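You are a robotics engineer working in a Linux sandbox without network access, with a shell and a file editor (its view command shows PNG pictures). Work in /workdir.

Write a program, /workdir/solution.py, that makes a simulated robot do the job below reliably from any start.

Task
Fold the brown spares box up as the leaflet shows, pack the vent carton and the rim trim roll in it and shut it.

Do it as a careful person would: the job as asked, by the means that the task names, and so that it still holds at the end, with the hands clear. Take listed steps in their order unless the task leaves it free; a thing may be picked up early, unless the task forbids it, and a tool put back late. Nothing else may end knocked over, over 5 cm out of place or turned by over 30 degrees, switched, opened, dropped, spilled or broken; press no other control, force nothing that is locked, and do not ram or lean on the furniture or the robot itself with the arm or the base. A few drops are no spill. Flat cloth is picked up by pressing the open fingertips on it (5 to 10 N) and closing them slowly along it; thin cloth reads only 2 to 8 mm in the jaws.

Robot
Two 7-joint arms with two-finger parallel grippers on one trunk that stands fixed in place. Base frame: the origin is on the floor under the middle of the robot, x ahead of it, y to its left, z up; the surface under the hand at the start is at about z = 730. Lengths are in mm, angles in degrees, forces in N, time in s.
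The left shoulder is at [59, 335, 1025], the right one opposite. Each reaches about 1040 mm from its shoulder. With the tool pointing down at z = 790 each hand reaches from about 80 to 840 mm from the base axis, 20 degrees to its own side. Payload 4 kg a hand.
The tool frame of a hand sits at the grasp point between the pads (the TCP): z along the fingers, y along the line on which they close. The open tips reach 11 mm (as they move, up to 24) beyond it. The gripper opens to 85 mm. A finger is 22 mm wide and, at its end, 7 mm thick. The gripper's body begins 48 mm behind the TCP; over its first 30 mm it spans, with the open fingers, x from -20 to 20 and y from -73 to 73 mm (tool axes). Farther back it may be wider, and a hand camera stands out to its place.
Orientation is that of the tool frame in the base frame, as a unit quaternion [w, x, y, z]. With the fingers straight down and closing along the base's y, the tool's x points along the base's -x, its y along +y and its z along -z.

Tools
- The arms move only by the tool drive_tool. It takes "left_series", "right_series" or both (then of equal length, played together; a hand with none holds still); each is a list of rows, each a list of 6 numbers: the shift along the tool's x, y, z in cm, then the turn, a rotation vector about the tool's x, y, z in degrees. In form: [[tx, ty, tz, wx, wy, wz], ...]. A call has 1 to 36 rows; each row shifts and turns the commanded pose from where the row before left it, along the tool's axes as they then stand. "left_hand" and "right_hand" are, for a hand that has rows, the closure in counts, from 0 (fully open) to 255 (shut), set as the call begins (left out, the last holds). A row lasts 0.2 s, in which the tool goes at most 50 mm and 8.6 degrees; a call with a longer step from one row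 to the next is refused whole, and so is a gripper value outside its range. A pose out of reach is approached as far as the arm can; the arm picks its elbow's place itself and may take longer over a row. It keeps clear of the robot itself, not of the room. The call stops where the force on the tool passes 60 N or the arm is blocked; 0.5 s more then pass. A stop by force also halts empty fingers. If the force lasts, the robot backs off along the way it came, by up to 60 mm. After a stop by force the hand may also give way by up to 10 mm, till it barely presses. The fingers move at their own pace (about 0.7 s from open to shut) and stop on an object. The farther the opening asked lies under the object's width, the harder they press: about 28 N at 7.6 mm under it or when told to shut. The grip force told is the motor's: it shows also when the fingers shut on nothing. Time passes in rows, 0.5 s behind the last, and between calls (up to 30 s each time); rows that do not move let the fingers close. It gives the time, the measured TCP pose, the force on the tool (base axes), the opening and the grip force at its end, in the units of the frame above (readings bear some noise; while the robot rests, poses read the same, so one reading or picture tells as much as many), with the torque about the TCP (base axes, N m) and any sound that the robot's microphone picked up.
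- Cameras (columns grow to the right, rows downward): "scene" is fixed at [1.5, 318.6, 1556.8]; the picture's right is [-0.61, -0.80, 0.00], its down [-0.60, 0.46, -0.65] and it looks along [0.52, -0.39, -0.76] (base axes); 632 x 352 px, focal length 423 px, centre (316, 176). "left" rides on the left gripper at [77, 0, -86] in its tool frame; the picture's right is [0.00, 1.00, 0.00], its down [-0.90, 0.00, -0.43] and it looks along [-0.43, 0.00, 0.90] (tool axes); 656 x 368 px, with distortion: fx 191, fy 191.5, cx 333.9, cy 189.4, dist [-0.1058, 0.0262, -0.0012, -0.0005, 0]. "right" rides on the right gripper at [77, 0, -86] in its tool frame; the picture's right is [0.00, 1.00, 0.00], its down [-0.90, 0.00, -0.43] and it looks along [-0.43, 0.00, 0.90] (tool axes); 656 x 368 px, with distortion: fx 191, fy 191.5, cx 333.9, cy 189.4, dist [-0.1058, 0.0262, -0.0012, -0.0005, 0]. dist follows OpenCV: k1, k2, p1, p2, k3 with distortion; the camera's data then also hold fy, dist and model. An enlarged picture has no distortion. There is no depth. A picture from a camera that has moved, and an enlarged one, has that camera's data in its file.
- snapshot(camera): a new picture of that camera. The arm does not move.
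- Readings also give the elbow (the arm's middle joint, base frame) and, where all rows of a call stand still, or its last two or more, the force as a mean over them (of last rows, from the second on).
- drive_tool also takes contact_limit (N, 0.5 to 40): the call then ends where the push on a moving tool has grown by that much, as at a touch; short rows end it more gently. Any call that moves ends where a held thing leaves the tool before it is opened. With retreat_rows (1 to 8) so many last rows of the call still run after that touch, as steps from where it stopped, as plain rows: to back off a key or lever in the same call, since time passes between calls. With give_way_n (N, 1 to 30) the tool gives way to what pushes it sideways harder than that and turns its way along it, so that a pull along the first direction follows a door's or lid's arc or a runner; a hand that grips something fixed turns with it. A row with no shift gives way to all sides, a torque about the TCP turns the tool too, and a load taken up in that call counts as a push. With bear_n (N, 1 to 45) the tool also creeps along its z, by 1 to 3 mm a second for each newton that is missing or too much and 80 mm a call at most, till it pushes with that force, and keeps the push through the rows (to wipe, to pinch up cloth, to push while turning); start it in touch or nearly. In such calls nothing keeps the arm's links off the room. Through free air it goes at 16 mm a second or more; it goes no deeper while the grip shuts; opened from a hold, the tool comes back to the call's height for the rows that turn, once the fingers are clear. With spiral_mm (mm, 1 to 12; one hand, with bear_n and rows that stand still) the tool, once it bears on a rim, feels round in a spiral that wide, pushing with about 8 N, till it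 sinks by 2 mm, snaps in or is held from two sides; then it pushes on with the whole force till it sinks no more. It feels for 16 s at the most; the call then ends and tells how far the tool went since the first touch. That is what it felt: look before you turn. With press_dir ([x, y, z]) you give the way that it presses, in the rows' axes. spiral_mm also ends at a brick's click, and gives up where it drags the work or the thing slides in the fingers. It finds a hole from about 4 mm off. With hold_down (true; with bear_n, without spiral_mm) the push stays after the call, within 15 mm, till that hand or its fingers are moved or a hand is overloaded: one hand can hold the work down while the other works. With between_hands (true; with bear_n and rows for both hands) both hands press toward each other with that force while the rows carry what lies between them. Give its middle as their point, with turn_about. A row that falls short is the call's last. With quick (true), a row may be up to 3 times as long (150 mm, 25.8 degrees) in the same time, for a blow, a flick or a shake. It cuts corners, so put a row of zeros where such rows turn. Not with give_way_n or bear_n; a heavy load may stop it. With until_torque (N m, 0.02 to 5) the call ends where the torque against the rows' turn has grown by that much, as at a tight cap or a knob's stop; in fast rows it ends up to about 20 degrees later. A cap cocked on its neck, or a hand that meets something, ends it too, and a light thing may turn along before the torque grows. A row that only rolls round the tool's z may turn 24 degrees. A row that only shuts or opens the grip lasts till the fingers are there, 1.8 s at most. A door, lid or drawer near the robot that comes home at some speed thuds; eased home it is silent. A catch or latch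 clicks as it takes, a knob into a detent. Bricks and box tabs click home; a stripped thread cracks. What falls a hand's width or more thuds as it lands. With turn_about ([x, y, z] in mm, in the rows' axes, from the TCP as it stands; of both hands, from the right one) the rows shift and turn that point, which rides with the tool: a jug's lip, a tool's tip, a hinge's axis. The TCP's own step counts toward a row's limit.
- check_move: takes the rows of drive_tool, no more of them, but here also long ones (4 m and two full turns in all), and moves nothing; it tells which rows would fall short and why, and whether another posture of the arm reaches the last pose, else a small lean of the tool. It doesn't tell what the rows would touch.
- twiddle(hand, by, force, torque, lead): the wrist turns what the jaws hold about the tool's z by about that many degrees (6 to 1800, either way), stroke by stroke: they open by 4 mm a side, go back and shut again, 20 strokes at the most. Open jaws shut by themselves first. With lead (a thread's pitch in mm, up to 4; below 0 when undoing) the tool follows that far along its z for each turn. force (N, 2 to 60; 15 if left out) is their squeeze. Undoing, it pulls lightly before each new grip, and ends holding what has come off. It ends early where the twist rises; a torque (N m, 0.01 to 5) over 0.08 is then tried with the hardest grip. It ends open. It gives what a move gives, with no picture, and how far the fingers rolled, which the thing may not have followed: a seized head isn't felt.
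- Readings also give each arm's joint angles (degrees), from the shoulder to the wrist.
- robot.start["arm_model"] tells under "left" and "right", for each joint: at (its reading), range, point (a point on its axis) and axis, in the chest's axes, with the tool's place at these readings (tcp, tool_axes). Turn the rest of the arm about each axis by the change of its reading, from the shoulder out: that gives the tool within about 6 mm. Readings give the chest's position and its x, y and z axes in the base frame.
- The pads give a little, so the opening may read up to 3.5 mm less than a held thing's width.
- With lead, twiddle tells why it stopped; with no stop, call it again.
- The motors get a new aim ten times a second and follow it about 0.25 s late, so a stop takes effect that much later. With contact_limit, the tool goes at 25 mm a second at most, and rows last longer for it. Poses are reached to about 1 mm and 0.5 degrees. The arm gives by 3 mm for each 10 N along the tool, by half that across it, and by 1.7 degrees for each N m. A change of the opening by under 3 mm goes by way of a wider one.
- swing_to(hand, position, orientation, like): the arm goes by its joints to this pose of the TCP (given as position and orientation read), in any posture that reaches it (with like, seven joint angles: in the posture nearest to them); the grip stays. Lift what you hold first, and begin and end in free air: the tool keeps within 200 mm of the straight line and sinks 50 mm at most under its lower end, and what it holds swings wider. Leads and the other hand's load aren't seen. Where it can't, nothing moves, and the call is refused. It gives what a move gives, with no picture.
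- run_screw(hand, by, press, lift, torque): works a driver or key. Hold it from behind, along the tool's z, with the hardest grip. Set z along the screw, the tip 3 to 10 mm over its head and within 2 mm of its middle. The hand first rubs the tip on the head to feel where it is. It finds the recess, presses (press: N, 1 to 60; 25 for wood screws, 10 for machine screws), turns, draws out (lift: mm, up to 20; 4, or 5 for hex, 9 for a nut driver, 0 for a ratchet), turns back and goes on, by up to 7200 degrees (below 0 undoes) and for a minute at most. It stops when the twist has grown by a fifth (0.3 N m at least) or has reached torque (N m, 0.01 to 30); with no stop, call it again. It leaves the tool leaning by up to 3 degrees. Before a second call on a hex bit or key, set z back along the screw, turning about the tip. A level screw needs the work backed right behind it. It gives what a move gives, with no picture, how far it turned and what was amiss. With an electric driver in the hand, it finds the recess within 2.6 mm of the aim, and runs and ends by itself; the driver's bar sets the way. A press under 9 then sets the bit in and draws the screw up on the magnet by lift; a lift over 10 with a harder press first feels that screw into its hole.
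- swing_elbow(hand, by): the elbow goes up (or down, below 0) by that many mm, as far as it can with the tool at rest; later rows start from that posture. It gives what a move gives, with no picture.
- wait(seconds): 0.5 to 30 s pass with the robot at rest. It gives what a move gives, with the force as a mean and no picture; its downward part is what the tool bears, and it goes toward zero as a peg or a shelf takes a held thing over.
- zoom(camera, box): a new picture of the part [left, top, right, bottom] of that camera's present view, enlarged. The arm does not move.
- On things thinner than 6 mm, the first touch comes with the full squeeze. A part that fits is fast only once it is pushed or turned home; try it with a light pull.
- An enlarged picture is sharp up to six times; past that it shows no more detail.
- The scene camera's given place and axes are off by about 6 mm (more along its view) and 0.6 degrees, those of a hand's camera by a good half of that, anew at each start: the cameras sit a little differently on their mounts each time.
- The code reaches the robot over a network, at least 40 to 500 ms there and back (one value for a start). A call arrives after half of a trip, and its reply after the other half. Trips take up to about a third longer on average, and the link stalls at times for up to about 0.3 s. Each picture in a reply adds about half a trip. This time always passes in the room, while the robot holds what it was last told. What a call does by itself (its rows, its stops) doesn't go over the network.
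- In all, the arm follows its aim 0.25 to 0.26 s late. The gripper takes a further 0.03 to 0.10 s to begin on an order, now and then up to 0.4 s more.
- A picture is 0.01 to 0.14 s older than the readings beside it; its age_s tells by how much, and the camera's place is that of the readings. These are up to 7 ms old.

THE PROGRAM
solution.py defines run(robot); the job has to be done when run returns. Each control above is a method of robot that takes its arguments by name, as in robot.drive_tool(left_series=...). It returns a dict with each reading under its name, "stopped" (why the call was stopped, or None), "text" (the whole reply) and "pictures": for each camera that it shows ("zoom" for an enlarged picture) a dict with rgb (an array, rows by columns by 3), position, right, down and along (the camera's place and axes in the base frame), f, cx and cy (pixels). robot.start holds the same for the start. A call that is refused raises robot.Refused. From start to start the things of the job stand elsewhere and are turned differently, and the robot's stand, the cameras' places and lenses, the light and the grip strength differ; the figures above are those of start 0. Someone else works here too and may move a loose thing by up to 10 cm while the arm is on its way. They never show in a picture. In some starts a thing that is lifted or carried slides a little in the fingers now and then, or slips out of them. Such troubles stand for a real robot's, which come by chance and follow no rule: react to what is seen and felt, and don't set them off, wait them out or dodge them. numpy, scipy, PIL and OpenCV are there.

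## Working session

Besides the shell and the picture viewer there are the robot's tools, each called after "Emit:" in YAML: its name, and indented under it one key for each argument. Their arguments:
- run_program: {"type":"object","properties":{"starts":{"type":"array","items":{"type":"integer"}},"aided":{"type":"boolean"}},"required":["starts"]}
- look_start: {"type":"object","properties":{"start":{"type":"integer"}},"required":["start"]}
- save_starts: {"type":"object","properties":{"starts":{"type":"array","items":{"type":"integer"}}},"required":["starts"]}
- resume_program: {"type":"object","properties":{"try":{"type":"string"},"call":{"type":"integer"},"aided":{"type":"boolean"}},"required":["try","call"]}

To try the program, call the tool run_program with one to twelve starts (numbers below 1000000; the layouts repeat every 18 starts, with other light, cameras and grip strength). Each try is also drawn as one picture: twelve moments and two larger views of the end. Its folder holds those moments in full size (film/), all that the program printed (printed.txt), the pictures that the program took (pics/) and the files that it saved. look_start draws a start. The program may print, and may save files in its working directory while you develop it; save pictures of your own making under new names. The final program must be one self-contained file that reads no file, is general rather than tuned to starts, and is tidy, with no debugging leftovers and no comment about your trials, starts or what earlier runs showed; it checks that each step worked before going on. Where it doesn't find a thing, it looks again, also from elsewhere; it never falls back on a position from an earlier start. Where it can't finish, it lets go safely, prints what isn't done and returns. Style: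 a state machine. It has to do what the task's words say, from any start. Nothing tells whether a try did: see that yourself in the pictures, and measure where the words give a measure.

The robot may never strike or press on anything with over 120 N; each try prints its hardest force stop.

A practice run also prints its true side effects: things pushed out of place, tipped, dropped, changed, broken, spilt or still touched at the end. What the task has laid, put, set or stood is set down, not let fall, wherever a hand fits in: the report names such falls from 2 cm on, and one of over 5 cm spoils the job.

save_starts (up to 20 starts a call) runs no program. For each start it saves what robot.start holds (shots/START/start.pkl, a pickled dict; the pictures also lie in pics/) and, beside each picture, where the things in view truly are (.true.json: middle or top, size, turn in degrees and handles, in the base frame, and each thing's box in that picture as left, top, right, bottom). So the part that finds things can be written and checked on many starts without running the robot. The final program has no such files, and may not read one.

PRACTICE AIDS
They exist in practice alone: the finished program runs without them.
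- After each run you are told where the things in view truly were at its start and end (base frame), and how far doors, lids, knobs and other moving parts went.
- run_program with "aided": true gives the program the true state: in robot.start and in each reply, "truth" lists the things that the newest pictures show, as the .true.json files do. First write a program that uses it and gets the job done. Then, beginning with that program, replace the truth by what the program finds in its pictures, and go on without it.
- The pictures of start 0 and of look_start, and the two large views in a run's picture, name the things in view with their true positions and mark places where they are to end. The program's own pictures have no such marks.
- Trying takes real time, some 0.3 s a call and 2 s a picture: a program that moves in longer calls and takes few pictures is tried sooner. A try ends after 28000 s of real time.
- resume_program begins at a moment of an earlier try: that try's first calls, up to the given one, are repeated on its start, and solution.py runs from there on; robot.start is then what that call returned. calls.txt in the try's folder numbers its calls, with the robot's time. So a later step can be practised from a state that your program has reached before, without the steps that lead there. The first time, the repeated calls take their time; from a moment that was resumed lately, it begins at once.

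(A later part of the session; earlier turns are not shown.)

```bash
                c, s = cos_sin(angle)
                off = CARD / 2 + max(PAD * abs(c) + PADS * abs(s), 7.5 * abs(c) + 12.7 * abs(s))
                return vec(sign * (SIDE_HINGE - 36 * s + off * c), end * (EAR_HINGE + 36 * c + off * s), height)

            name = f"{where} {which} ear"
            for _ in range(2):
                hand.move(at(-55, 90))
                hand.sink(at(-55), limit=8)
                hand.move(*(at(a) for a in (*range(-40, 156, 15), 170, 170)))
                hand.move(*(at(a) for a in range(155, 59, -15)), at(60, 90))
                self.box.state[name] = 88.0
                self.inspect(hand, {name: np.arange(-30, 91, 15)})
                if self.box.state[name] > 50:
                    break
            else:
                raise Setback(f"the {name} does not stay in")
        self.unpin()

    def roll_front_wall(self):
        """Raises the front wall, rolls its inner wall over the ears and pinches the two together."""
        def at(angle, radius, up=0.0, hinge=FRONT_HINGE):
            c, s = cos_sin(angle)
            return vec(0, hinge + radius * c + PADS, radius * s + up)

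        def load(angle, radial, across=2.0):
            c, s = cos_sin(angle)
            return give @ vec(0, radial * c + across * s, radial * s - across * c)

        self.check_place()
        hand = self.pin(REAR, 0, -45, 30, against=(0, -3))
        give = self.set_against_edge(hand, at(0, FRONT_LENGTH), Y, 14)
        hand.move(*(at(a, 47, -0.5, hinge=129) - load(a, 15) for a in range(10, 51, 10)))
        hand.move(at(35, 62, hinge=129), at(0, FRONT_LENGTH + 15, 1))
        self.follow_pin()
        hand.move(at(0, FRONT_LENGTH - 2, 1) - load(0, 3, 0), step=6)
        hand.move(*(at(a, FRONT_LENGTH - 3 - 0.17 * a, -min(a / 3, 5)) - load(a, max(7 - a / 10, 1), 1.5)
                    for a in np.arange(6, 91, 3.5)))
        hand.move(*(vec(0, 83.5 - 31 * c, 48 + 31 * s) for c, s in map(cos_sin, range(75, 14, -5))))
        hand.move(*(hand.aimed_tip + shift * Y for shift in (11, 22, 22)), grip=45)
        hand.move((0, 67.5, 46), (0, 67.5, 8), step=4)
        for opening in (36, 28, 20, 14, 8, SHUT):
            hand.move(*[(0, 84 - max(opening, 10) / 2, 6.5)] * 2, grip=opening)
        pinched = 7 < hand.opening < 13
        hand.move(*[(0, 78, 7)] * 3, grip=40)
        hand.move((0, 78, 100), step=15)
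        if not pinched:
            raise Setback("the front wall is not between the fingers")
        self.box.state.update({"front wall": 90.0, "wall top": 80.0, "inner wall": 100.0})
        self.box.state.update({f"{where} side": 89.0 for where in SIDES})
        self.loose_hinges -= {f"{where} side" for where in SIDES}
        self.inspect(hand, {"front wall": np.arange(0, 96, 5)})
        if self.box.state["front wall"] < 80:
            raise Setback("the front wall does not stay up")
        self.unpin()

    def lock_front_wall(self):
        """Presses the wall's top until its tabs click into the floor."""
        self.check_place()
        hand = self.pin(REAR, 0, -45, 20)
        for x in (0, 50, -50):
            top = vec(x, 78.3, WALL_HEIGHT)
            hand.move(top + 30 * Z)
            hand.sink(top + 8 * Z)
            hand.move(top - hand.compliance() @ (25 * Z), step=3)
            self.rig.drive({hand: hand.lift_off(90)})
            if self.rig.sounds.count("click") >= 2:
                break
        self.box.state.update({"front wall": 90.0, "wall top": 86.0, "inner wall": 94.0})
        self.unpin()

    def fold_wing(self, where):
        sign = SIDES[where]
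        self.check_place()
        hand = self.pin(FRONT, -62 * sign, -205, 38, against=(-8 * sign, 0))
        self.fold_to(hand, f"{where} wing", vec(sign * WING_HINGE, -235, 0), sign * X, WING_LENGTH, 91,
                     [(168, 5, 3), (170, 5, 5), (174, 6, 10)])

    def fold_flap(self):
        """The flap is only creased: its spring against the front wall is what keeps the lid shut."""
        self.check_place()
        hand = self.pin(FRONT, 0, -160, 38, against=(0, 8))
        hand.move(hand.aimed_tip, stance=LENGTHWISE)
        self.fold_to(hand, "flap", vec(0, FLAP_HINGE, 0), -Y, FLAP_LENGTH, 40, [(98, 0, 0), (102, 0, 0)])

    def raise_back_wall(self):
        """Takes the lid by its flap and swings it up until the back wall has stood upright."""
        def pose(angle):
            stance = Stance(180, 0.4 * angle, 90)
            (c, s), (cl, sl) = cos_sin(angle), cos_sin(stance.lean)
            tip = lid_point(min(90, 0.9 * angle), angle, LID_LENGTH + 0.5)
            return hand.pose(tip + 14.5 * vec(0, sl, cl) + CARD / 2 * vec(0, s, c), stance)

        self.check_place()
        hand = self.pin(FRONT, 0, -20, 25)
        hand.move((0, -290, 80), grip=50)
        hand.sink((0, -288, 14))
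        hand.move(*[(0, -279, 16)] * 3, grip=SHUT)
        if not 1.5 < hand.opening < 8:
            raise Setback("the flap is not between the fingers")
        self.rig.drive({hand: [pose(angle) for angle in range(5, 101, 5)]})
        self.rig.wait(5)
        self.rig.drive({hand: [pose(angle) for angle in range(90, 49, -10)]})
        hand.grip(40)
        hand.move(hand.aimed_tip + 50 * vec(0, *cos_sin(70)))
        hand.move((20, -290, 240), stance=UPRIGHT)
        self.box.state["back wall"] = 42.0
        self.loose_hinges |= {"back wall", "lid"}
        self.follow_box(self.views(hand), {"back wall": np.arange(0, 91, 3)})
        self.unpin()
        if self.box.state["back wall"] < 25:
            raise Setback("the back wall does not stay up")

    # --- packing and shutting

    def pack(self, item):
        self.look_round()
        frame = self.box.frame
        spot = frame.world((-34 if item is self.carton else 46, -2, CARD))
        route, clearance = [spot], WALL_HEIGHT + 14
        if frame.local(item.frame.origin)[1] < BACK_HINGE:
            route = [frame.world((152, y, 0)) for y in (-300, -60)] + route
            clearance = max(clearance, self.box.edges()[0][:, 2].max() - self.height - 92)
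        self.pick_up(item, clearance)
        self.put_down(item, route, clearance, frame.yaw)
        self.loose_items.remove(item)

    def shut_lid(self):
        """With the box held by its front wall, brings the lid over, tucks its flap in and presses it home."""
        holder, hand = self.hand[FRONT], self.hand[REAR]
        self.look_round()
        if any(self.hand[end].strain(self.box.frame.world(tip), stance, self.box.frame).any()
               for end, tip, stance in SHUTTING_REACH):
            raise Misplaced("the box is out of reach")
        top = vec(-18, 74, 59)
        self.rig.drive({holder: holder.path(top + (0, 40, 110), top + 40 * Z, stance=ANCHORING),
                        hand: hand.path((10, -290, 240), stance=LENGTHWISE)})
        holder.sink(top + 8 * Z)
        holder.move(top + 3 * Z, top - holder.compliance() @ (30 * Z), step=7)
        hand.move((10, -290, 120))
        hand.move(*(lid_point(0.9 * a, a, 154.7) + (10, -PAD, -18) for a in range(45, 86, 10)),
                  *(lid_point(min(90, 0.9 * a), a, 135) + (10, -PAD, 0) for a in range(95, 136, 10)), step=15)
        hand.move(*(lid_point(90, a, 135) + (10, -PAD, 0) for a in (145, 149)), stance=TUCKING, step=8)
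        beyond = vec(18, PAD, 1)
        corner = flap_point(31, 50, 0)
        hand.move(corner + (18, -PAD, 2), corner + beyond + Z, flap_point(31, 50, 20) + beyond, step=10)
        give = hand.compliance()
        hand.move(*(flap_point(gape, fold, 22) + beyond - lag * Y - give @ vec(0, pull, 1.5)
                    for gape, fold, pull, lag in ((30, 60, 1.5, 6), (29, 75, 3.5, 6), (28, 88, 5, 6), (26, 98, 6, 6),
                                                  (22, 100, 6.5, 5), (17, 100, 6.5, 4), (13, 99, 6.5, 4),
                                                  (10, 97, 6.5, 3))), step=3)
        hand.move(hand.tip + (0, 4, 1), hand.tip + (0, 6, 45), step=8)
        holder.move(holder.tip + 4 * Z, holder.tip + (0, 60, 20), step=10)
        hand.move((0, 45, 95))
        hand.move((0, 45, 45), step=4)
        hand.move((0, 45, 120), step=10)
        self.rig.drive({holder: holder.path(holder.aimed_tip + (0, 40, 120)), hand: hand.path(HOME[REAR])})
        self.go_home()
        self.box.state.update({"back wall": 88.0, "lid": 92.0, "flap": 87.0})
        self.follow_box(self.views())


def run(robot):
    Job(robot).run()
E
cat >> dev/shim.py <<'E'
def _state(job):
    s=job.box.state
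    return f"est ({s['x']:.1f},{s['y']:.1f},{s['z']:.1f}) {s['yaw']:.1f} "+' '.join(f"{''.join(w[0] for w in k.split())}={v:.0f}" for k,v in s.items() if k not in('x','y','z','yaw','handed') and abs(v)>.5)
def _save(job,spy,tag):
    d=dict(mounts={h.side:m for h,m in job.mounts.items()},box=job.box.state,carton=job.carton.state,roll=job.roll.state,loose=[i.colour for i in job.loose_items],hinges=job.loose_hinges,height=job.height,table=job.table.__dict__ if job.table else None,place=job.place.__dict__ if job.place else None,to_do=job.to_do,model={k:_START[0][k] for k in('arm_model','chest axes','chest position')},sounds=job.rig.sounds)
    _pickle.dump(d,open(f'state_{spy.n}.pkl','wb'))
_START=[]; _RESUME=None; _STOP=None; _VERBOSE=True
def _dev(robot):
    spy=Spy(robot)
    if _RESUME:
        import zlib,base64; d=_pickle.loads(zlib.decompress(base64.b64decode(_RESUME)))
        spy.start=dict(spy.wait(seconds=0.5),**d['model'])
    _START.append(spy.start); job=Job(spy); rig=job.rig
    if _RESUME:
        for h in rig.hands: job.mounts[h][:]=d['mounts'][h.side]; h.adrift=True
        job.box.state=d['box']; job.carton.state=d['carton']; job.roll.state=d['roll']; job.loose_items=[i for i in job.loose_items if i.colour in d['loose']]
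        job.loose_hinges=d['hinges']; job.height=d['height']; job.table=TableMap.__new__(TableMap); job.table.__dict__.update(d['table']); job.place=Frame(0,0,0); job.place.__dict__.update(d['place'])
        job.to_do=d['to_do']; job.hand=dict(zip((FRONT,REAR),rig.hands[::job.box.state['handed']])); rig.frame=job.box.frame; rig.sounds=d['sounds']
        job.let_go()
    def head(): return f"[{spy.n}] t={spy.t:.0f}/{_time.time()-_T0:.0f}"
    enter=job.enter
    def enter2(state):
        log('==',head(),state,'|',spy.angles(),spy.box(),'|',_state(job))
        if state in job.steps and job.table: _save(job,spy,state)
        if state==_STOP: return 'end'
        try: return enter(state)
        except Setback as e: log('!! SETBACK',head(),type(e).__name__,e); raise
    job.enter=enter2
    drive=rig.drive
    def drive2(paths,grips=None,step=40,touch=None):
        import sys; f=sys._getframe(1)
        while f.f_code.co_name in('move','sink','grip'): f=f.f_back
        try: return drive(paths,grips,step,touch)
        finally: log('  ',head(),f.f_code.co_name,*(f"{h.side[0]} {h.tip} e{(h.measured()-h.aim)[:3]@rig.frame.axes} F{h.force} w{h.opening}" for h in paths),spy.angles())
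    rig.drive=drive2
    g=globals(); loc=g['locate']; ft=g['fit']; last=[0]
    def fit2(*a,**k): last[0]=ft(*a,**k); return last[0]
    g['fit']=fit2
    fb=job.follow_box
    def fb2(views,hinges=None):
        try: return fb(views,hinges)
        finally: log('  ',head(),f'LOOK q={last[0]:.2f}',_state(job),'|',spy.box(),spy.angles() if hinges else '')
    job.follow_box=fb2
    li=job.locate_item
    def li2(item,*a,**k):
        r=li(item,*a,**k); t=spy.truth.get('vent carton' if item is job.carton else 'rim trim roll',{})
        log('  ',head(),'ITEM',item.colour,r,f'q={last[0]:.2f}',item.frame.origin,round(item.state['yaw']),t.get('centre'),t.get('yaw'),t.get('tilt')); return r
    job.locate_item=li2
    cp=job.choose_place
    def cp2(*a):
        r=cp(*a); log('   PLACE',r.origin,r.handed); return r
    job.choose_place=cp2
    try: job.run()
    except Exception:
        import traceback; log(traceback.format_exc()); raise
    log('== END',head(),job.to_do,spy.angles(),spy.box(),'|',_state(job))
run=_dev
E
cat > dev/mk.py <<'E'
"""mk.py [final] [resume=STATEFILE] [stop=STATE]"""
import sys,glob,zlib,base64
s=''.join(open(f).read() for f in sorted(glob.glob('/workdir/dev/src/*.py')))
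if 'final' not in sys.argv:
    s+=open('/workdir/dev/shim.py').read()
    for a in sys.argv[1:]:
        k,_,v=a.partition('=')
        if k=='resume': s+='_RESUME=%r\n'%base64.b64encode(zlib.compress(open(v,'rb').read())).decode()
        if k=='stop': s+='_STOP=%r\n'%v
        if k=='add': s+=open(v).read()
open('/workdir/solution.py','w').write(s); compile(s,'solution.py','exec'); print(len(s.split('\n')),'lines',len(s),'bytes')
E
python3 dev/mk.py
cat > dev/t7.py <<'E'
exec(open('/workdir/dev/vlib.py').read())
exec(''.join(open('/workdir/dev/src/'+f).read() for f in('d_motion.py','e_bench.py','f_job.py')))
class R: pass
ims=[]
for i in (map(int,sys.argv[1:]) if sys.argv[1:] else range(18)):
    s=pickle.load(open(f'/workdir/shots/{i}/start.pkl','rb')); r=R(); r.start=s; j=Job(r); t0=time.time()
    V=[View(s['pictures'][c],np.zeros(7)) for c in('left','right','scene')]
    j.views=lambda *a:V; j.rig.drive=lambda *a,**k:None
    for h in j.rig.hands: h.swing=lambda *a:None
    T={}
    for cam in('scene','left','right'): T.update({t['name']:t for t in json.load(open(f'/workdir/shots/{i}/pics/000_{cam}.true.json'))['things']})
    try: j.survey(0)
    except Setback as e: print(i,e); continue
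    sq=Frame(0,0,0,0,j.place.handed)
    st=lambda L:max(np.linalg.norm(j.hand[e].strain(j.place.world(t),s_,sq)) for e,t,s_ in L)
    msg=f"{i} t={time.time()-t0:.1f} err {j.box.frame.origin[:2]-T['brown spares box']['centre'][:2]} {j.carton.frame.origin[:2]-T['vent carton']['centre'][:2]} {j.roll.frame.origin[:2]-T['rim trim roll']['centre'][:2]} place {j.place.origin[:2]} strain {st(FOLDING_REACH):.0f} {st(SHUTTING_REACH):.0f} room {j.table.from_obstacles(j.place.world(HAND_ROOM)).min():.0f} edge {j.table.from_edge(j.place.world(FINGER_ROOM)).min():.0f}"
    im=np.zeros(j.table.SIZE+(3,),np.uint8); im[j.table.top]=(0,110,0); im[j.table.clear==0]=(200,200,200)
    def dots(P,col):
        c=np.round((P[:,:2]-j.table.CORNER)/4).astype(int).clip(0,np.array(j.table.SIZE)-1); im[c[:,0],c[:,1]]=col
    dots(j.box.edges()[0],(120,90,30)); dots(j.place.world(j.box.frame.local(j.box.edges()[0])),(255,200,80))
    way=j.box_way(); msg+=f" sweep {min(j.table.from_obstacles(f.world(j.box.frame.local(j.box.edges()[0]))).min() for f in way):.0f}/{j.table.from_obstacles(j.box.edges()[0]).min():.0f}"
    for it,col in((j.carton,(80,80,255)),(j.roll,(255,0,255))):
        dots(it.edges()[0],col)
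        if j.in_the_way(it,way,8) or j.in_the_way(it,[j.place],20):
            try: p=j.parking_place(it,way); it.state.update(x=p[0],y=p[1],yaw=0); dots(it.edges()[0],(255,255,255)); msg+=f' park {it.colour} {p[:2]}'
            except Setback as e: msg+=f' {e}'
    print(msg); im=np.ascontiguousarray(im[::-1,::-1]); cv2.putText(im,str(i),(5,20),0,.7,(255,255,255),2); ims.append(im)
ims+=[0*im]*(20-len(ims))
Image.fromarray(np.vstack([np.hstack(ims[r*5:r*5+5]) for r in range(4)])).save('/workdir/m1.png')
E
python3 dev/t7.py
```

```text
1433 lines 71468 bytes
0 t=4.9 err [-0.37  0.7 ] [-0.21  0.6 ] [ 3.02 -0.09] place [ 470. -160.] strain 1 0 room 77 edge 26 sweep 17/17
1 the roll is not to be seen
2 the box is not to be seen
3 the carton is not to be seen
4 the box is not to be seen
5 the box is not to be seen
6 the box is not to be seen
7 the roll is not to be seen
8 the box is not to be seen
9 the box is not to be seen
10 the carton is not to be seen
11 the carton is not to be seen
12 t=4.0 err [-2.03 -2.97] [-0.95 -4.81] [-1.01 -4.88] place [540. -90.] strain 0 0 room 31 edge 88 sweep 68/68
13 t=3.7 err [ 0.45 -7.47] [-1.11 -3.09] [ 1.59 -8.82] place [ 450. -190.] strain 16 0 room 25 edge 98 sweep 12/17
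14 the carton is not to be seen
15 t=3.9 err [-1.79 -3.93] [-2.73 -8.48] [-0.73  0.34] place [ 460. -170.] strain 6 0 room 55 edge 68 sweep 98/114
16 the carton is not to be seen
17 t=4.8 err [-3.61 -4.48] [-3.54 -4.06] [-3.52 -2.66] place [ 450. -150.] strain 8 43 room 134 edge 10 sweep 15/15 park blue [390. 220.] park black [750. 190.]
```

View /workdir/m1.png

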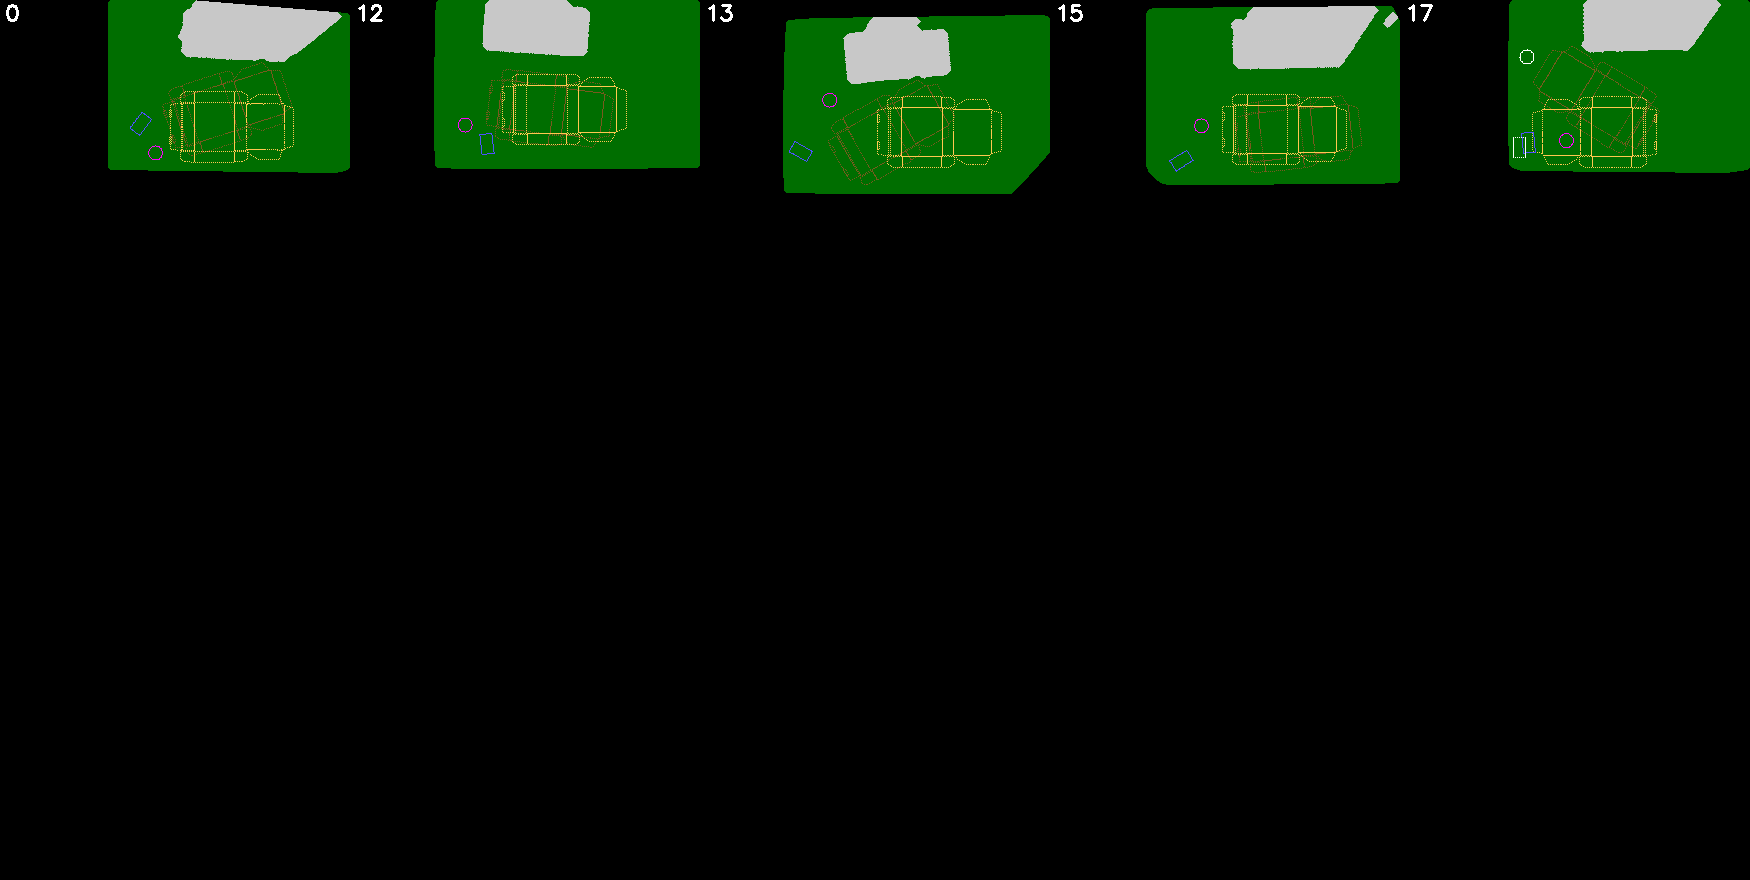

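```bash
cd /workdir; ls; wc -l dev/src/*.py dev/*.py
```

```text
dev
m1.png
m2.png
pics
runs
shots
solution.py
start0
tab.py
    67 dev/src/a_head.py
   132 dev/src/b_shapes.py
   222 dev/src/c_vision.py
   218 dev/src/d_motion.py
   346 dev/src/e_bench.py
   361 dev/src/f_job.py
    29 dev/col.py
    20 dev/exp1.py
    21 dev/fitc.py
    36 dev/geo.py
    49 dev/kin.py
    31 dev/lib0.py
    91 dev/lib1.py
   151 dev/lib2.py
     8 dev/m1.py
    11 dev/mk.py
    15 dev/mont.py
   190 dev/ops.py
    86 dev/shim.py
     9 dev/t1.py
    25 dev/t2.py
    15 dev/t3.py
    21 dev/t4.py
    13 dev/t5.py
    11 dev/t6.py
    29 dev/t7.py
    30 dev/top.py
    19 dev/vlib.py
  2256 total
```

```bash
cd /workdir; cat dev/src/a_head.py dev/src/b_shapes.py dev/src/c_vision.py
```

```text
"""Folds the brown spares box, packs the vent carton and the rim trim roll in it and shuts it.

The job is a state machine (class Job). Lengths are in mm, angles in degrees, forces in N.

Work is described in the box frame: its origin is on the table under the middle of the box's
floor, x points away from the robot, y toward the box's front wall and z up. Where the lid lies
to the robot's left the frame is mirrored and the hands swap their parts.
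"""
from collections import Counter, namedtuple
from functools import partial

import cv2
import numpy as np
from scipy import ndimage
from scipy.spatial import cKDTree
from scipy.spatial.transform import Rotation

X, Y, Z = np.eye(3)
TABLE_HEIGHT = 730.0        # roughly; it is measured by touch


class Setback(Exception):
    """A step did not go as it should. The state machine looks again and repeats it."""


class Misplaced(Setback):
    """The box or an item does not lie where the work needs it."""


def vec(*values):
    return np.array(values, float)


def cos_sin(angle):
    return np.cos(np.radians(angle)), np.sin(np.radians(angle))


def turn(axis, angle):
    """The matrix of a turn about a unit axis."""
    c, s = cos_sin(angle)
    x, y, z = axis
    return c * np.eye(3) + s * np.array([[0, -z, y], [z, 0, -x], [-y, x, 0]]) + (1 - c) * np.outer(axis, axis)


def wrap(angle, low=-180.0):
    return (angle - low) % 360.0 + low


class Frame:
    """A place on the table. With handed = -1 its y axis is mirrored."""

    def __init__(self, x, y, z, yaw=0.0, handed=1):
        self.origin = vec(x, y, z)
        self.yaw = yaw
        self.handed = handed
        self.axes = turn(Z, yaw) * vec(1, handed, 1)

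    def world(self, points):
        return self.origin + np.asarray(points, float) @ self.axes.T

    def local(self, points):
        return (np.asarray(points, float) - self.origin) @ self.axes

    def heading(self, angle):
        return self.yaw + self.handed * angle


# ---------------------------------------------------------------------------------------------
# The shapes of the things
# ---------------------------------------------------------------------------------------------

CARD = 3.0                  # thickness of the card
SIDE_HINGE, SIDE_LENGTH = 96.5, 45.2
EAR_HINGE = 78.2
FRONT_HINGE, FRONT_LENGTH = 81.7, 94.8
BACK_HINGE, BACK_LENGTH = -81.6, 44.8
LID_HINGE, LID_LENGTH = -126.4, 153.2
WING_HINGE, WING_LENGTH = 92.0, 36.5
FLAP_HINGE, FLAP_LENGTH = -279.6, 36.9
WALL_HEIGHT = 48.0
CARTON_SIZE = (80.0, 48.0, 28.0)
ROLL_DIAMETER, ROLL_HEIGHT = 56.0, 20.0
SIDES = {"far": 1, "near": -1}

# A convex piece of a thing. One that hangs on a parent folds up about the line through `hinge`
# that lies square to `outward`, by the angle that bears its name.
Slab = namedtuple("Slab", "name outline thickness parent hinge outward", defaults=(None, None, None))


def oblong(x0, x1, y0, y1):
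    return [(x0, y0), (x1, y0), (x1, y1), (x0, y1)]


def blank_slabs():
    """The panels of the box as they lie when it is flat."""
    def across(name, parent, half, y0, y1, taper=0.0):
        outline = [(-half, y0), (half, y0), (half - taper, y1), (taper - half, y1)]
        return Slab(name, outline, CARD, parent, (0, y0), np.sign(y1 - y0) * Y)

    slabs = [
        Slab("floor", oblong(-SIDE_HINGE, SIDE_HINGE, BACK_HINGE, FRONT_HINGE), CARD),
        across("front wall", "floor", 95.0, FRONT_HINGE, 126.7),
        across("wall top", "front wall", 94.0, 126.7, 133.4),
        across("inner wall", "wall top", 93.5, 133.4, FRONT_HINGE + FRONT_LENGTH, taper=3.0),
        across("back wall", "floor", 95.0, BACK_HINGE, LID_HINGE),
        across("lid", "back wall", WING_HINGE, LID_HINGE, FLAP_HINGE),
        across("flap", "lid", 87.5, FLAP_HINGE, FLAP_HINGE - FLAP_LENGTH, taper=12.3)]
    for where, sign in SIDES.items():
        def piece(name, parent, hinge, outward, outline):
            slabs.append(Slab(name, np.array(outline) * (sign, 1), CARD, parent,
                              (sign * hinge[0], hinge[1]), outward * vec(sign, 1, 1)))

        side = f"{where} side"
        piece(side, "floor", (SIDE_HINGE, 0), X, oblong(SIDE_HINGE, SIDE_HINGE + SIDE_LENGTH, -EAR_HINGE, EAR_HINGE))
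        piece(f"{where} front ear", side, (0, EAR_HINGE), Y,
              [(99.5, EAR_HINGE), (140, EAR_HINGE), (140, 118), (130.3, 136.5), (99.5, 136.5)])
        piece(f"{where} back ear", side, (0, -EAR_HINGE), -Y,
              [(99.5, -EAR_HINGE), (140, -EAR_HINGE), (140, -110), (130, -130), (99.5, -130)])
        piece(f"{where} wing", "lid", (WING_HINGE, 0), X,
              [(92, -131), (107, -140), (117.5, -153), (128.5, -173), (128.5, -258), (92, -273)])
        piece("inner wall", "wall top", (0, 133.4), Y, oblong(37, 69, 170, 179.5))
    return slabs


def carton_slabs(length, width, height):
    return [Slab("carton", oblong(-length / 2, length / 2, -width / 2, width / 2), height)]


def roll_slabs():
    return [Slab("roll", ROLL_DIAMETER / 2 * np.transpose(cos_sin(np.arange(0, 360, 15))), ROLL_HEIGHT)]


class Thing:
    """A body of slabs, with what is known of its place and its hinges."""

    def __init__(self, colour, slabs, spacing):
        self.colour = colour
        self.slabs = slabs
        self.state = dict(x=0.0, y=0.0, z=TABLE_HEIGHT, yaw=0.0, handed=1)
        self.state.update({slab.name: 0.0 for slab in slabs if slab.parent})
        self.corners, points, directions, owners = [], [], [], []
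        for index, slab in enumerate(slabs):
            low = np.c_[slab.outline, np.zeros(len(slab.outline))]
            high = low + slab.thickness * Z
            self.corners.append(np.vstack([low, high]))
            for start, end in zip(np.vstack([low, high, low]),
                                  np.vstack([np.roll(low, 1, 0), np.roll(high, 1, 0), high])):
                length = np.linalg.norm(end - start)
                count = round(length / spacing)
                points += [start + (end - start) * (i + 0.5) / count for i in range(count)]
                directions += [(end - start) / length] * count
                owners += [index] * count
        self.edge_points, self.edge_directions, self.owners = map(np.array, (points, directions, owners))

    @property
    def frame(self):
        return Frame(*(self.state[key] for key in ("x", "y", "z", "yaw", "handed")))

    def placements(self):
        """The turn and the shift that take each slab to where it is."""
        frame = self.frame
        placed = {}
        for slab in self.slabs:
            if slab.parent is None:
                placed[slab.name] = frame.axes, frame.origin
            elif slab.name not in placed:
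                rotation, shift = placed[slab.parent]
                fold = turn(vec(slab.outward[1], -slab.outward[0], 0), self.state[slab.name])
                pivot = vec(*slab.hinge, CARD / 2)
                placed[slab.name] = rotation @ fold, shift + rotation @ (pivot - fold @ pivot)
        return [np.array(part) for part in zip(*(placed[slab.name] for slab in self.slabs))]

    def edges(self, which=slice(None)):
        """Points on the slabs' edges, and the edges' directions there."""
        rotations, shifts = self.placements()
        rotations, shifts = rotations[self.owners[which]], shifts[self.owners[which]]
        return (np.einsum("nij,nj->ni", rotations, self.edge_points[which]) + shifts,
                np.einsum("nij,nj->ni", rotations, self.edge_directions[which]))

    def outline(self, eye, room):
        """The edge points on the outline as seen from the eye, with that much free background beside
        them: their indices, their places and the directions that lead away from the thing."""
        points, directions = self.edges()
        normals = np.cross(directions, points - eye)
        normals /= np.linalg.norm(normals, axis=1)[:, None] + 1e-9
        rays = points + np.multiply.outer([0.2, room, -0.2, -room], normals) - eye
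        flat = rays[..., :2] / np.maximum(-rays[..., 2:], 1.0)
        covered = np.zeros(flat.shape[:2], bool)
        for corners, rotation, shift in zip(self.corners, *self.placements()):
            rays = corners @ rotation.T + shift - eye
            hull = cv2.convexHull((rays[:, :2] / np.maximum(-rays[:, 2:], 1.0)).astype(np.float32))[:, 0]
            inward = (np.roll(hull, -1, 0) - hull) @ [[0, 1], [-1, 0]]
            covered |= np.all(flat @ inward.T >= np.sum(hull * inward, axis=1), axis=-1)
        ahead = ~covered[0] & ~covered[1] & covered[2] & covered[3]
        behind = covered[0] & covered[1] & ~covered[2] & ~covered[3]
        which = np.flatnonzero(ahead | behind)
        return which, points[which], normals[which] * np.where(ahead[which], 1, -1)[:, None]


# ---------------------------------------------------------------------------------------------
# Seeing
# ---------------------------------------------------------------------------------------------

TABLE_COLOUR = vec(112, 148, 130)
PLACE = dict(x=30.0, y=30.0, yaw=10.0)      # how far a fit may be expected to move a thing
FOUND = 0.6                                 # the share of a thing's outline that has to agree


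class View:
    """A picture with its colours sorted. `mount` corrects the camera's given place: a shift, a turn
    in degrees, and the pixels by which the card's edge seems to lie too far out."""

    def __init__(self, picture, mount):
        self.picture = picture
        self.mount = mount
        self.axes = np.array([picture["right"], picture["down"], picture["along"]], float)
        rgb = cv2.GaussianBlur(np.asarray(picture["rgb"], np.float32), (0, 0), 0.7)
        green = (rgb[..., 1] > 1.15 * rgb[..., 0] + 3) & (rgb[..., 1] > rgb[..., 2])
        glare = rgb.min(axis=2) > 225
        if green.sum() > 500:
            rgb *= TABLE_COLOUR / np.median(rgb[green], axis=0)
        total = rgb.sum(axis=2) + 15
        warm = (rgb[..., 0] - rgb[..., 1]) / total
        yellow = (rgb[..., 1] - rgb[..., 2]) / total
        light = total / TABLE_COLOUR.sum()
        bright = np.maximum(light - 1.45, glare - 0.5) / 10
        # Each tone is above zero on things of that colour.
        self.tones = {
            "table": np.minimum(-0.04 - warm, yellow),
            "brown": np.minimum(warm + 0.025, yellow - 0.035),
            "blue": np.maximum(-0.02 - yellow, np.minimum(bright, 0.02 - yellow)),
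            "black": np.minimum.reduce([warm + 0.045, 0.035 - yellow, yellow + 0.03, (0.95 - light) / 5])}
        labels, _ = ndimage.label(self.tones["black"] > 0)
        own_hand = np.isin(labels, labels[-1, labels.shape[1] // 4:-labels.shape[1] // 4]) & (labels > 0)
        self.masks = {colour: (tone > 0) & ~own_hand for colour, tone in self.tones.items()}

    @property
    def eye(self):
        return self.picture["position"] + self.mount[:3] @ self.axes

    def project(self, points):
        """The pixels at which the points show; far off the picture for those out of sight."""
        picture = self.picture
        axes = Rotation.from_rotvec(np.radians(self.mount[3:6])).as_matrix() @ self.axes
        x, y, z = np.moveaxis((points - self.eye) @ axes.T, -1, 0)
        x, y = x / np.maximum(z, 1e-3), y / np.maximum(z, 1e-3)
        r2 = x * x + y * y
        k1, k2, p1, p2, k3 = picture.get("dist", np.zeros(5))
        gain = 1 + r2 * (k1 + r2 * (k2 + r2 * k3))
        u = (x * gain + 2 * p1 * x * y + p2 * (r2 + 2 * x * x)) * picture["f"] + picture["cx"]
        v = (y * gain + 2 * p2 * x * y + p1 * (r2 + 2 * y * y)) * picture.get("fy", picture["f"]) + picture["cy"]
        return np.where((r2 < 6)[..., None], np.stack([u, v], -1), -1e4)

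    def background(self, colour):
        return self.masks["table"] if colour == "brown" else self.masks["table"] | self.masks["brown"]

    @staticmethod
    def sample(image, pixels, order=0):
        return ndimage.map_coordinates(image.astype(np.float32), [pixels[..., 1], pixels[..., 0]], order=order)

    def contrast(self, colour, points):
        """1 where the points show that colour, -1 on its background, 0 on anything else."""
        return self.sample(self.masks[colour] * 1.0 - self.background(colour), self.project(points))

    def find_edges(self, thing, reach):
        """Looks across the thing's expected outline for the real one, so many pixels each way."""
        which, points, normals = thing.outline(self.eye, 5.0)
        pixels = self.project(points)
        along = self.project(points + thing.edges(which)[1]) - pixels
        across = along @ [[0, 1], [-1, 0]] / (np.linalg.norm(along, axis=1)[:, None] + 1e-9)
        across *= np.sign(np.sum(across * (self.project(points + normals) - pixels), axis=1))[:, None]
        steps = np.arange(-reach - 2, reach + 2.1, 0.5)
        lines = pixels[:, None] + steps[:, None] * across[:, None]
        tone = self.sample(self.tones[thing.colour], lines, order=1)
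        inside = self.sample(self.masks[thing.colour], lines) > 0
        outside = self.sample(self.background(thing.colour), lines) > 0
        before, after = tone[:, 4:-5], tone[:, 5:-4]
        crossing = (before > 0) & (after <= 0) & inside[:, :-9] & outside[:, 9:]
        offsets = np.where(crossing, steps[4:-5] + 0.5 * before / np.maximum(before - after, 1e-9), np.inf)
        offsets = offsets[np.arange(len(which)), np.abs(offsets).argmin(axis=1)]
        found = np.isfinite(offsets)
        plain = (inside | outside)[:, [0, -1]].all(axis=1)
        return (which[found], pixels[found] + offsets[found, None] * across[found], across[found],
                np.sum(plain | found))


def match(thing, views, margin, shifts=((0, 0),), yaws=(0,)):
    """How well the thing's outline suits the views (-1 to 1), for each of the turns and shifts."""
    centre = thing.frame.origin
    shifts = np.c_[shifts, np.zeros(len(shifts))][:, None] + centre
    scores = np.zeros((len(yaws), len(shifts)))
    for view in views:
        _, points, normals = thing.outline(view.eye, margin)
        every = max(1, len(points) * scores.size // 3000000)
        for sign in (1, -1) if len(points) else ():
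            probes = (points - sign * margin * normals - centre)[::every]
            for row, yaw in zip(scores, yaws):
                row += sign * view.contrast(thing.colour, shifts + probes @ turn(Z, yaw).T).mean(axis=1)
    return scores / (2 * len(views))


def search(thing, views, span, step, yaws, allowed=None, count=1):
    """The likeliest states of the thing within span of where it was, the best first."""
    ticks = np.arange(-span, span + 1, step)
    shifts = np.stack(np.meshgrid(ticks, ticks), -1).reshape(-1, 2)
    if allowed:
        shifts = shifts[allowed(shifts + thing.frame.origin[:2])]
    if not len(shifts):
        return []
    scores = match(thing, views, max(0.8 * step, 4.0), shifts, yaws)
    states = []
    for row in np.argsort(-scores.max(axis=1))[:count]:
        x, y = thing.frame.origin[:2] + shifts[scores[row].argmax()]
        states.append(dict(thing.state, x=x, y=y, yaw=wrap(thing.state["yaw"] + yaws[row])))
    return states


def fit(thing, views, spreads, mounts=()):
    """Fits the outline to the edges in the views. Free to change are the entries of the thing's state
    that have a spread, and the given camera mounts. Tells what share of the outline in sight agrees."""
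    free = [(thing.state, key, thing.state[key], spread) for key, spread in spreads.items()]
    free += [(mount, i, 0.0, spread) for mount in mounts for i, spread in enumerate((4, 4, 8, 0.5, 0.5, 0.5, 0.5))]
    for reach in (7, 5, 3, 2.5, 2.5):
        edges = [view.find_edges(thing, reach) for view in views]

        def misses():
            points = thing.edges()[0]
            return np.concatenate([
                np.sum((pixels - view.project(points[which])) * across, axis=1) - view.mount[6]
                for view, (which, pixels, across, _) in zip(views, edges)])

        miss = misses()
        if len(miss) < 12:
            return 0.0
        slopes = []
        for owner, key, _, spread in free:
            owner[key] += 0.01 * spread
            slopes.append((miss - misses()) / 0.01)
            owner[key] -= 0.01 * spread
        slopes = np.array(slopes)
        drift = np.array([(owner[key] - expected) / spread for owner, key, expected, spread in free])
        change = np.zeros(len(free))
        for _ in range(5):
            weighted = slopes / (1 + ((miss - change @ slopes) / (reach / 4)) ** 2)
            change = np.linalg.solve(weighted @ slopes.T + np.eye(len(free)), weighted @ miss - drift)
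        for (owner, key, _, spread), amount in zip(free, change):
            owner[key] += amount * spread
    return np.sum(np.abs(misses()) < 1.5) / sum(edge[3] for edge in edges)


def locate(thing, views, spreads, span, step, yaws, allowed=None):
    """Finds the thing where it was or else within span of there. Tells whether it was found."""
    before = dict(thing.state)
    if fit(thing, views, spreads) > FOUND + 0.15:
        return True
    thing.state = dict(before)
    best, best_state = FOUND, None
    for thing.state in [dict(before)] + search(thing, views, span, step, yaws, allowed, count=5):
        thing.state = search(thing, views, step, step / 4, np.arange(-8, 9, 2) if len(yaws) > 1 else yaws)[0]
        agreement = fit(thing, views, spreads)
        if agreement > best:
            best, best_state = agreement, thing.state
    thing.state = best_state or before
    return best_state is not None


def read_hinge(thing, views, name, angles):
    """Sets a hinge to the angle that suits the views best. It stays as expected where they can't tell."""
    expected = thing.state[name]
    scores = []
    for thing.state[name] in angles:
        scores.append(match(thing, views, 4.0)[0, 0] - abs(thing.state[name] - expected) / 4000)
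    thing.state[name] = float(angles[np.argmax(scores)])


class TableMap:
    """The table seen from above: where its top is, and what other things stand on it."""

    CELL = 4.0
    CORNER = vec(100, -700)
    SIZE = (220, 350)

    def __init__(self, views, height):
        cells = np.moveaxis(np.indices(self.SIZE), 0, -1) * self.CELL + self.CORNER
        points = np.dstack([cells, np.full(self.SIZE, height)])
        bare = np.any([view.sample(view.masks["table"], view.project(points)) for view in views], axis=0)
        labels, _ = ndimage.label(ndimage.binary_opening(bare, iterations=2))
        areas = np.bincount(labels.ravel())
        self.bare = (labels > 0) & (areas[labels] > 1500)
        if not self.bare.any():
            raise Setback("the table is not in sight")
        self.top = self.fill(np.argwhere(self.bare))
        self.inside = ndimage.distance_transform_edt(np.pad(self.top, 1))[1:-1, 1:-1] * self.CELL
        self.inside -= ndimage.distance_transform_edt(~self.top) * self.CELL
        self.clear = None

    def fill(self, cells):
        hull = cv2.convexHull(np.round(cells[:, ::-1]).astype(np.int32))
        return cv2.fillConvexPoly(np.zeros(self.SIZE, np.uint8), hull, 1) > 0

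    def mark_obstacles(self, things):
        """Whatever hides the table, besides these things, is to be kept clear of."""
        blocked = self.top & ~self.bare
        for thing in things:
            for corners, rotation, shift in zip(thing.corners, *thing.placements()):
                footprint = self.fill(((corners @ rotation.T + shift)[:, :2] - self.CORNER) / self.CELL)
                blocked &= ndimage.distance_transform_edt(~footprint) * self.CELL > 12 + corners[:, 2].max()
        blocked = ndimage.binary_opening(blocked, iterations=4)
        self.clear = ndimage.distance_transform_edt(~blocked) * self.CELL if blocked.any() else self.inside * 0 + 500

    def read(self, image, points):
        cells = (np.asarray(points)[..., :2] - self.CORNER) / self.CELL
        return ndimage.map_coordinates(image, np.moveaxis(cells, -1, 0), order=1, mode="nearest")

    def from_edge(self, points):
        return self.read(self.inside, points)

    def from_obstacles(self, points):
        return self.read(self.clear, points)
```

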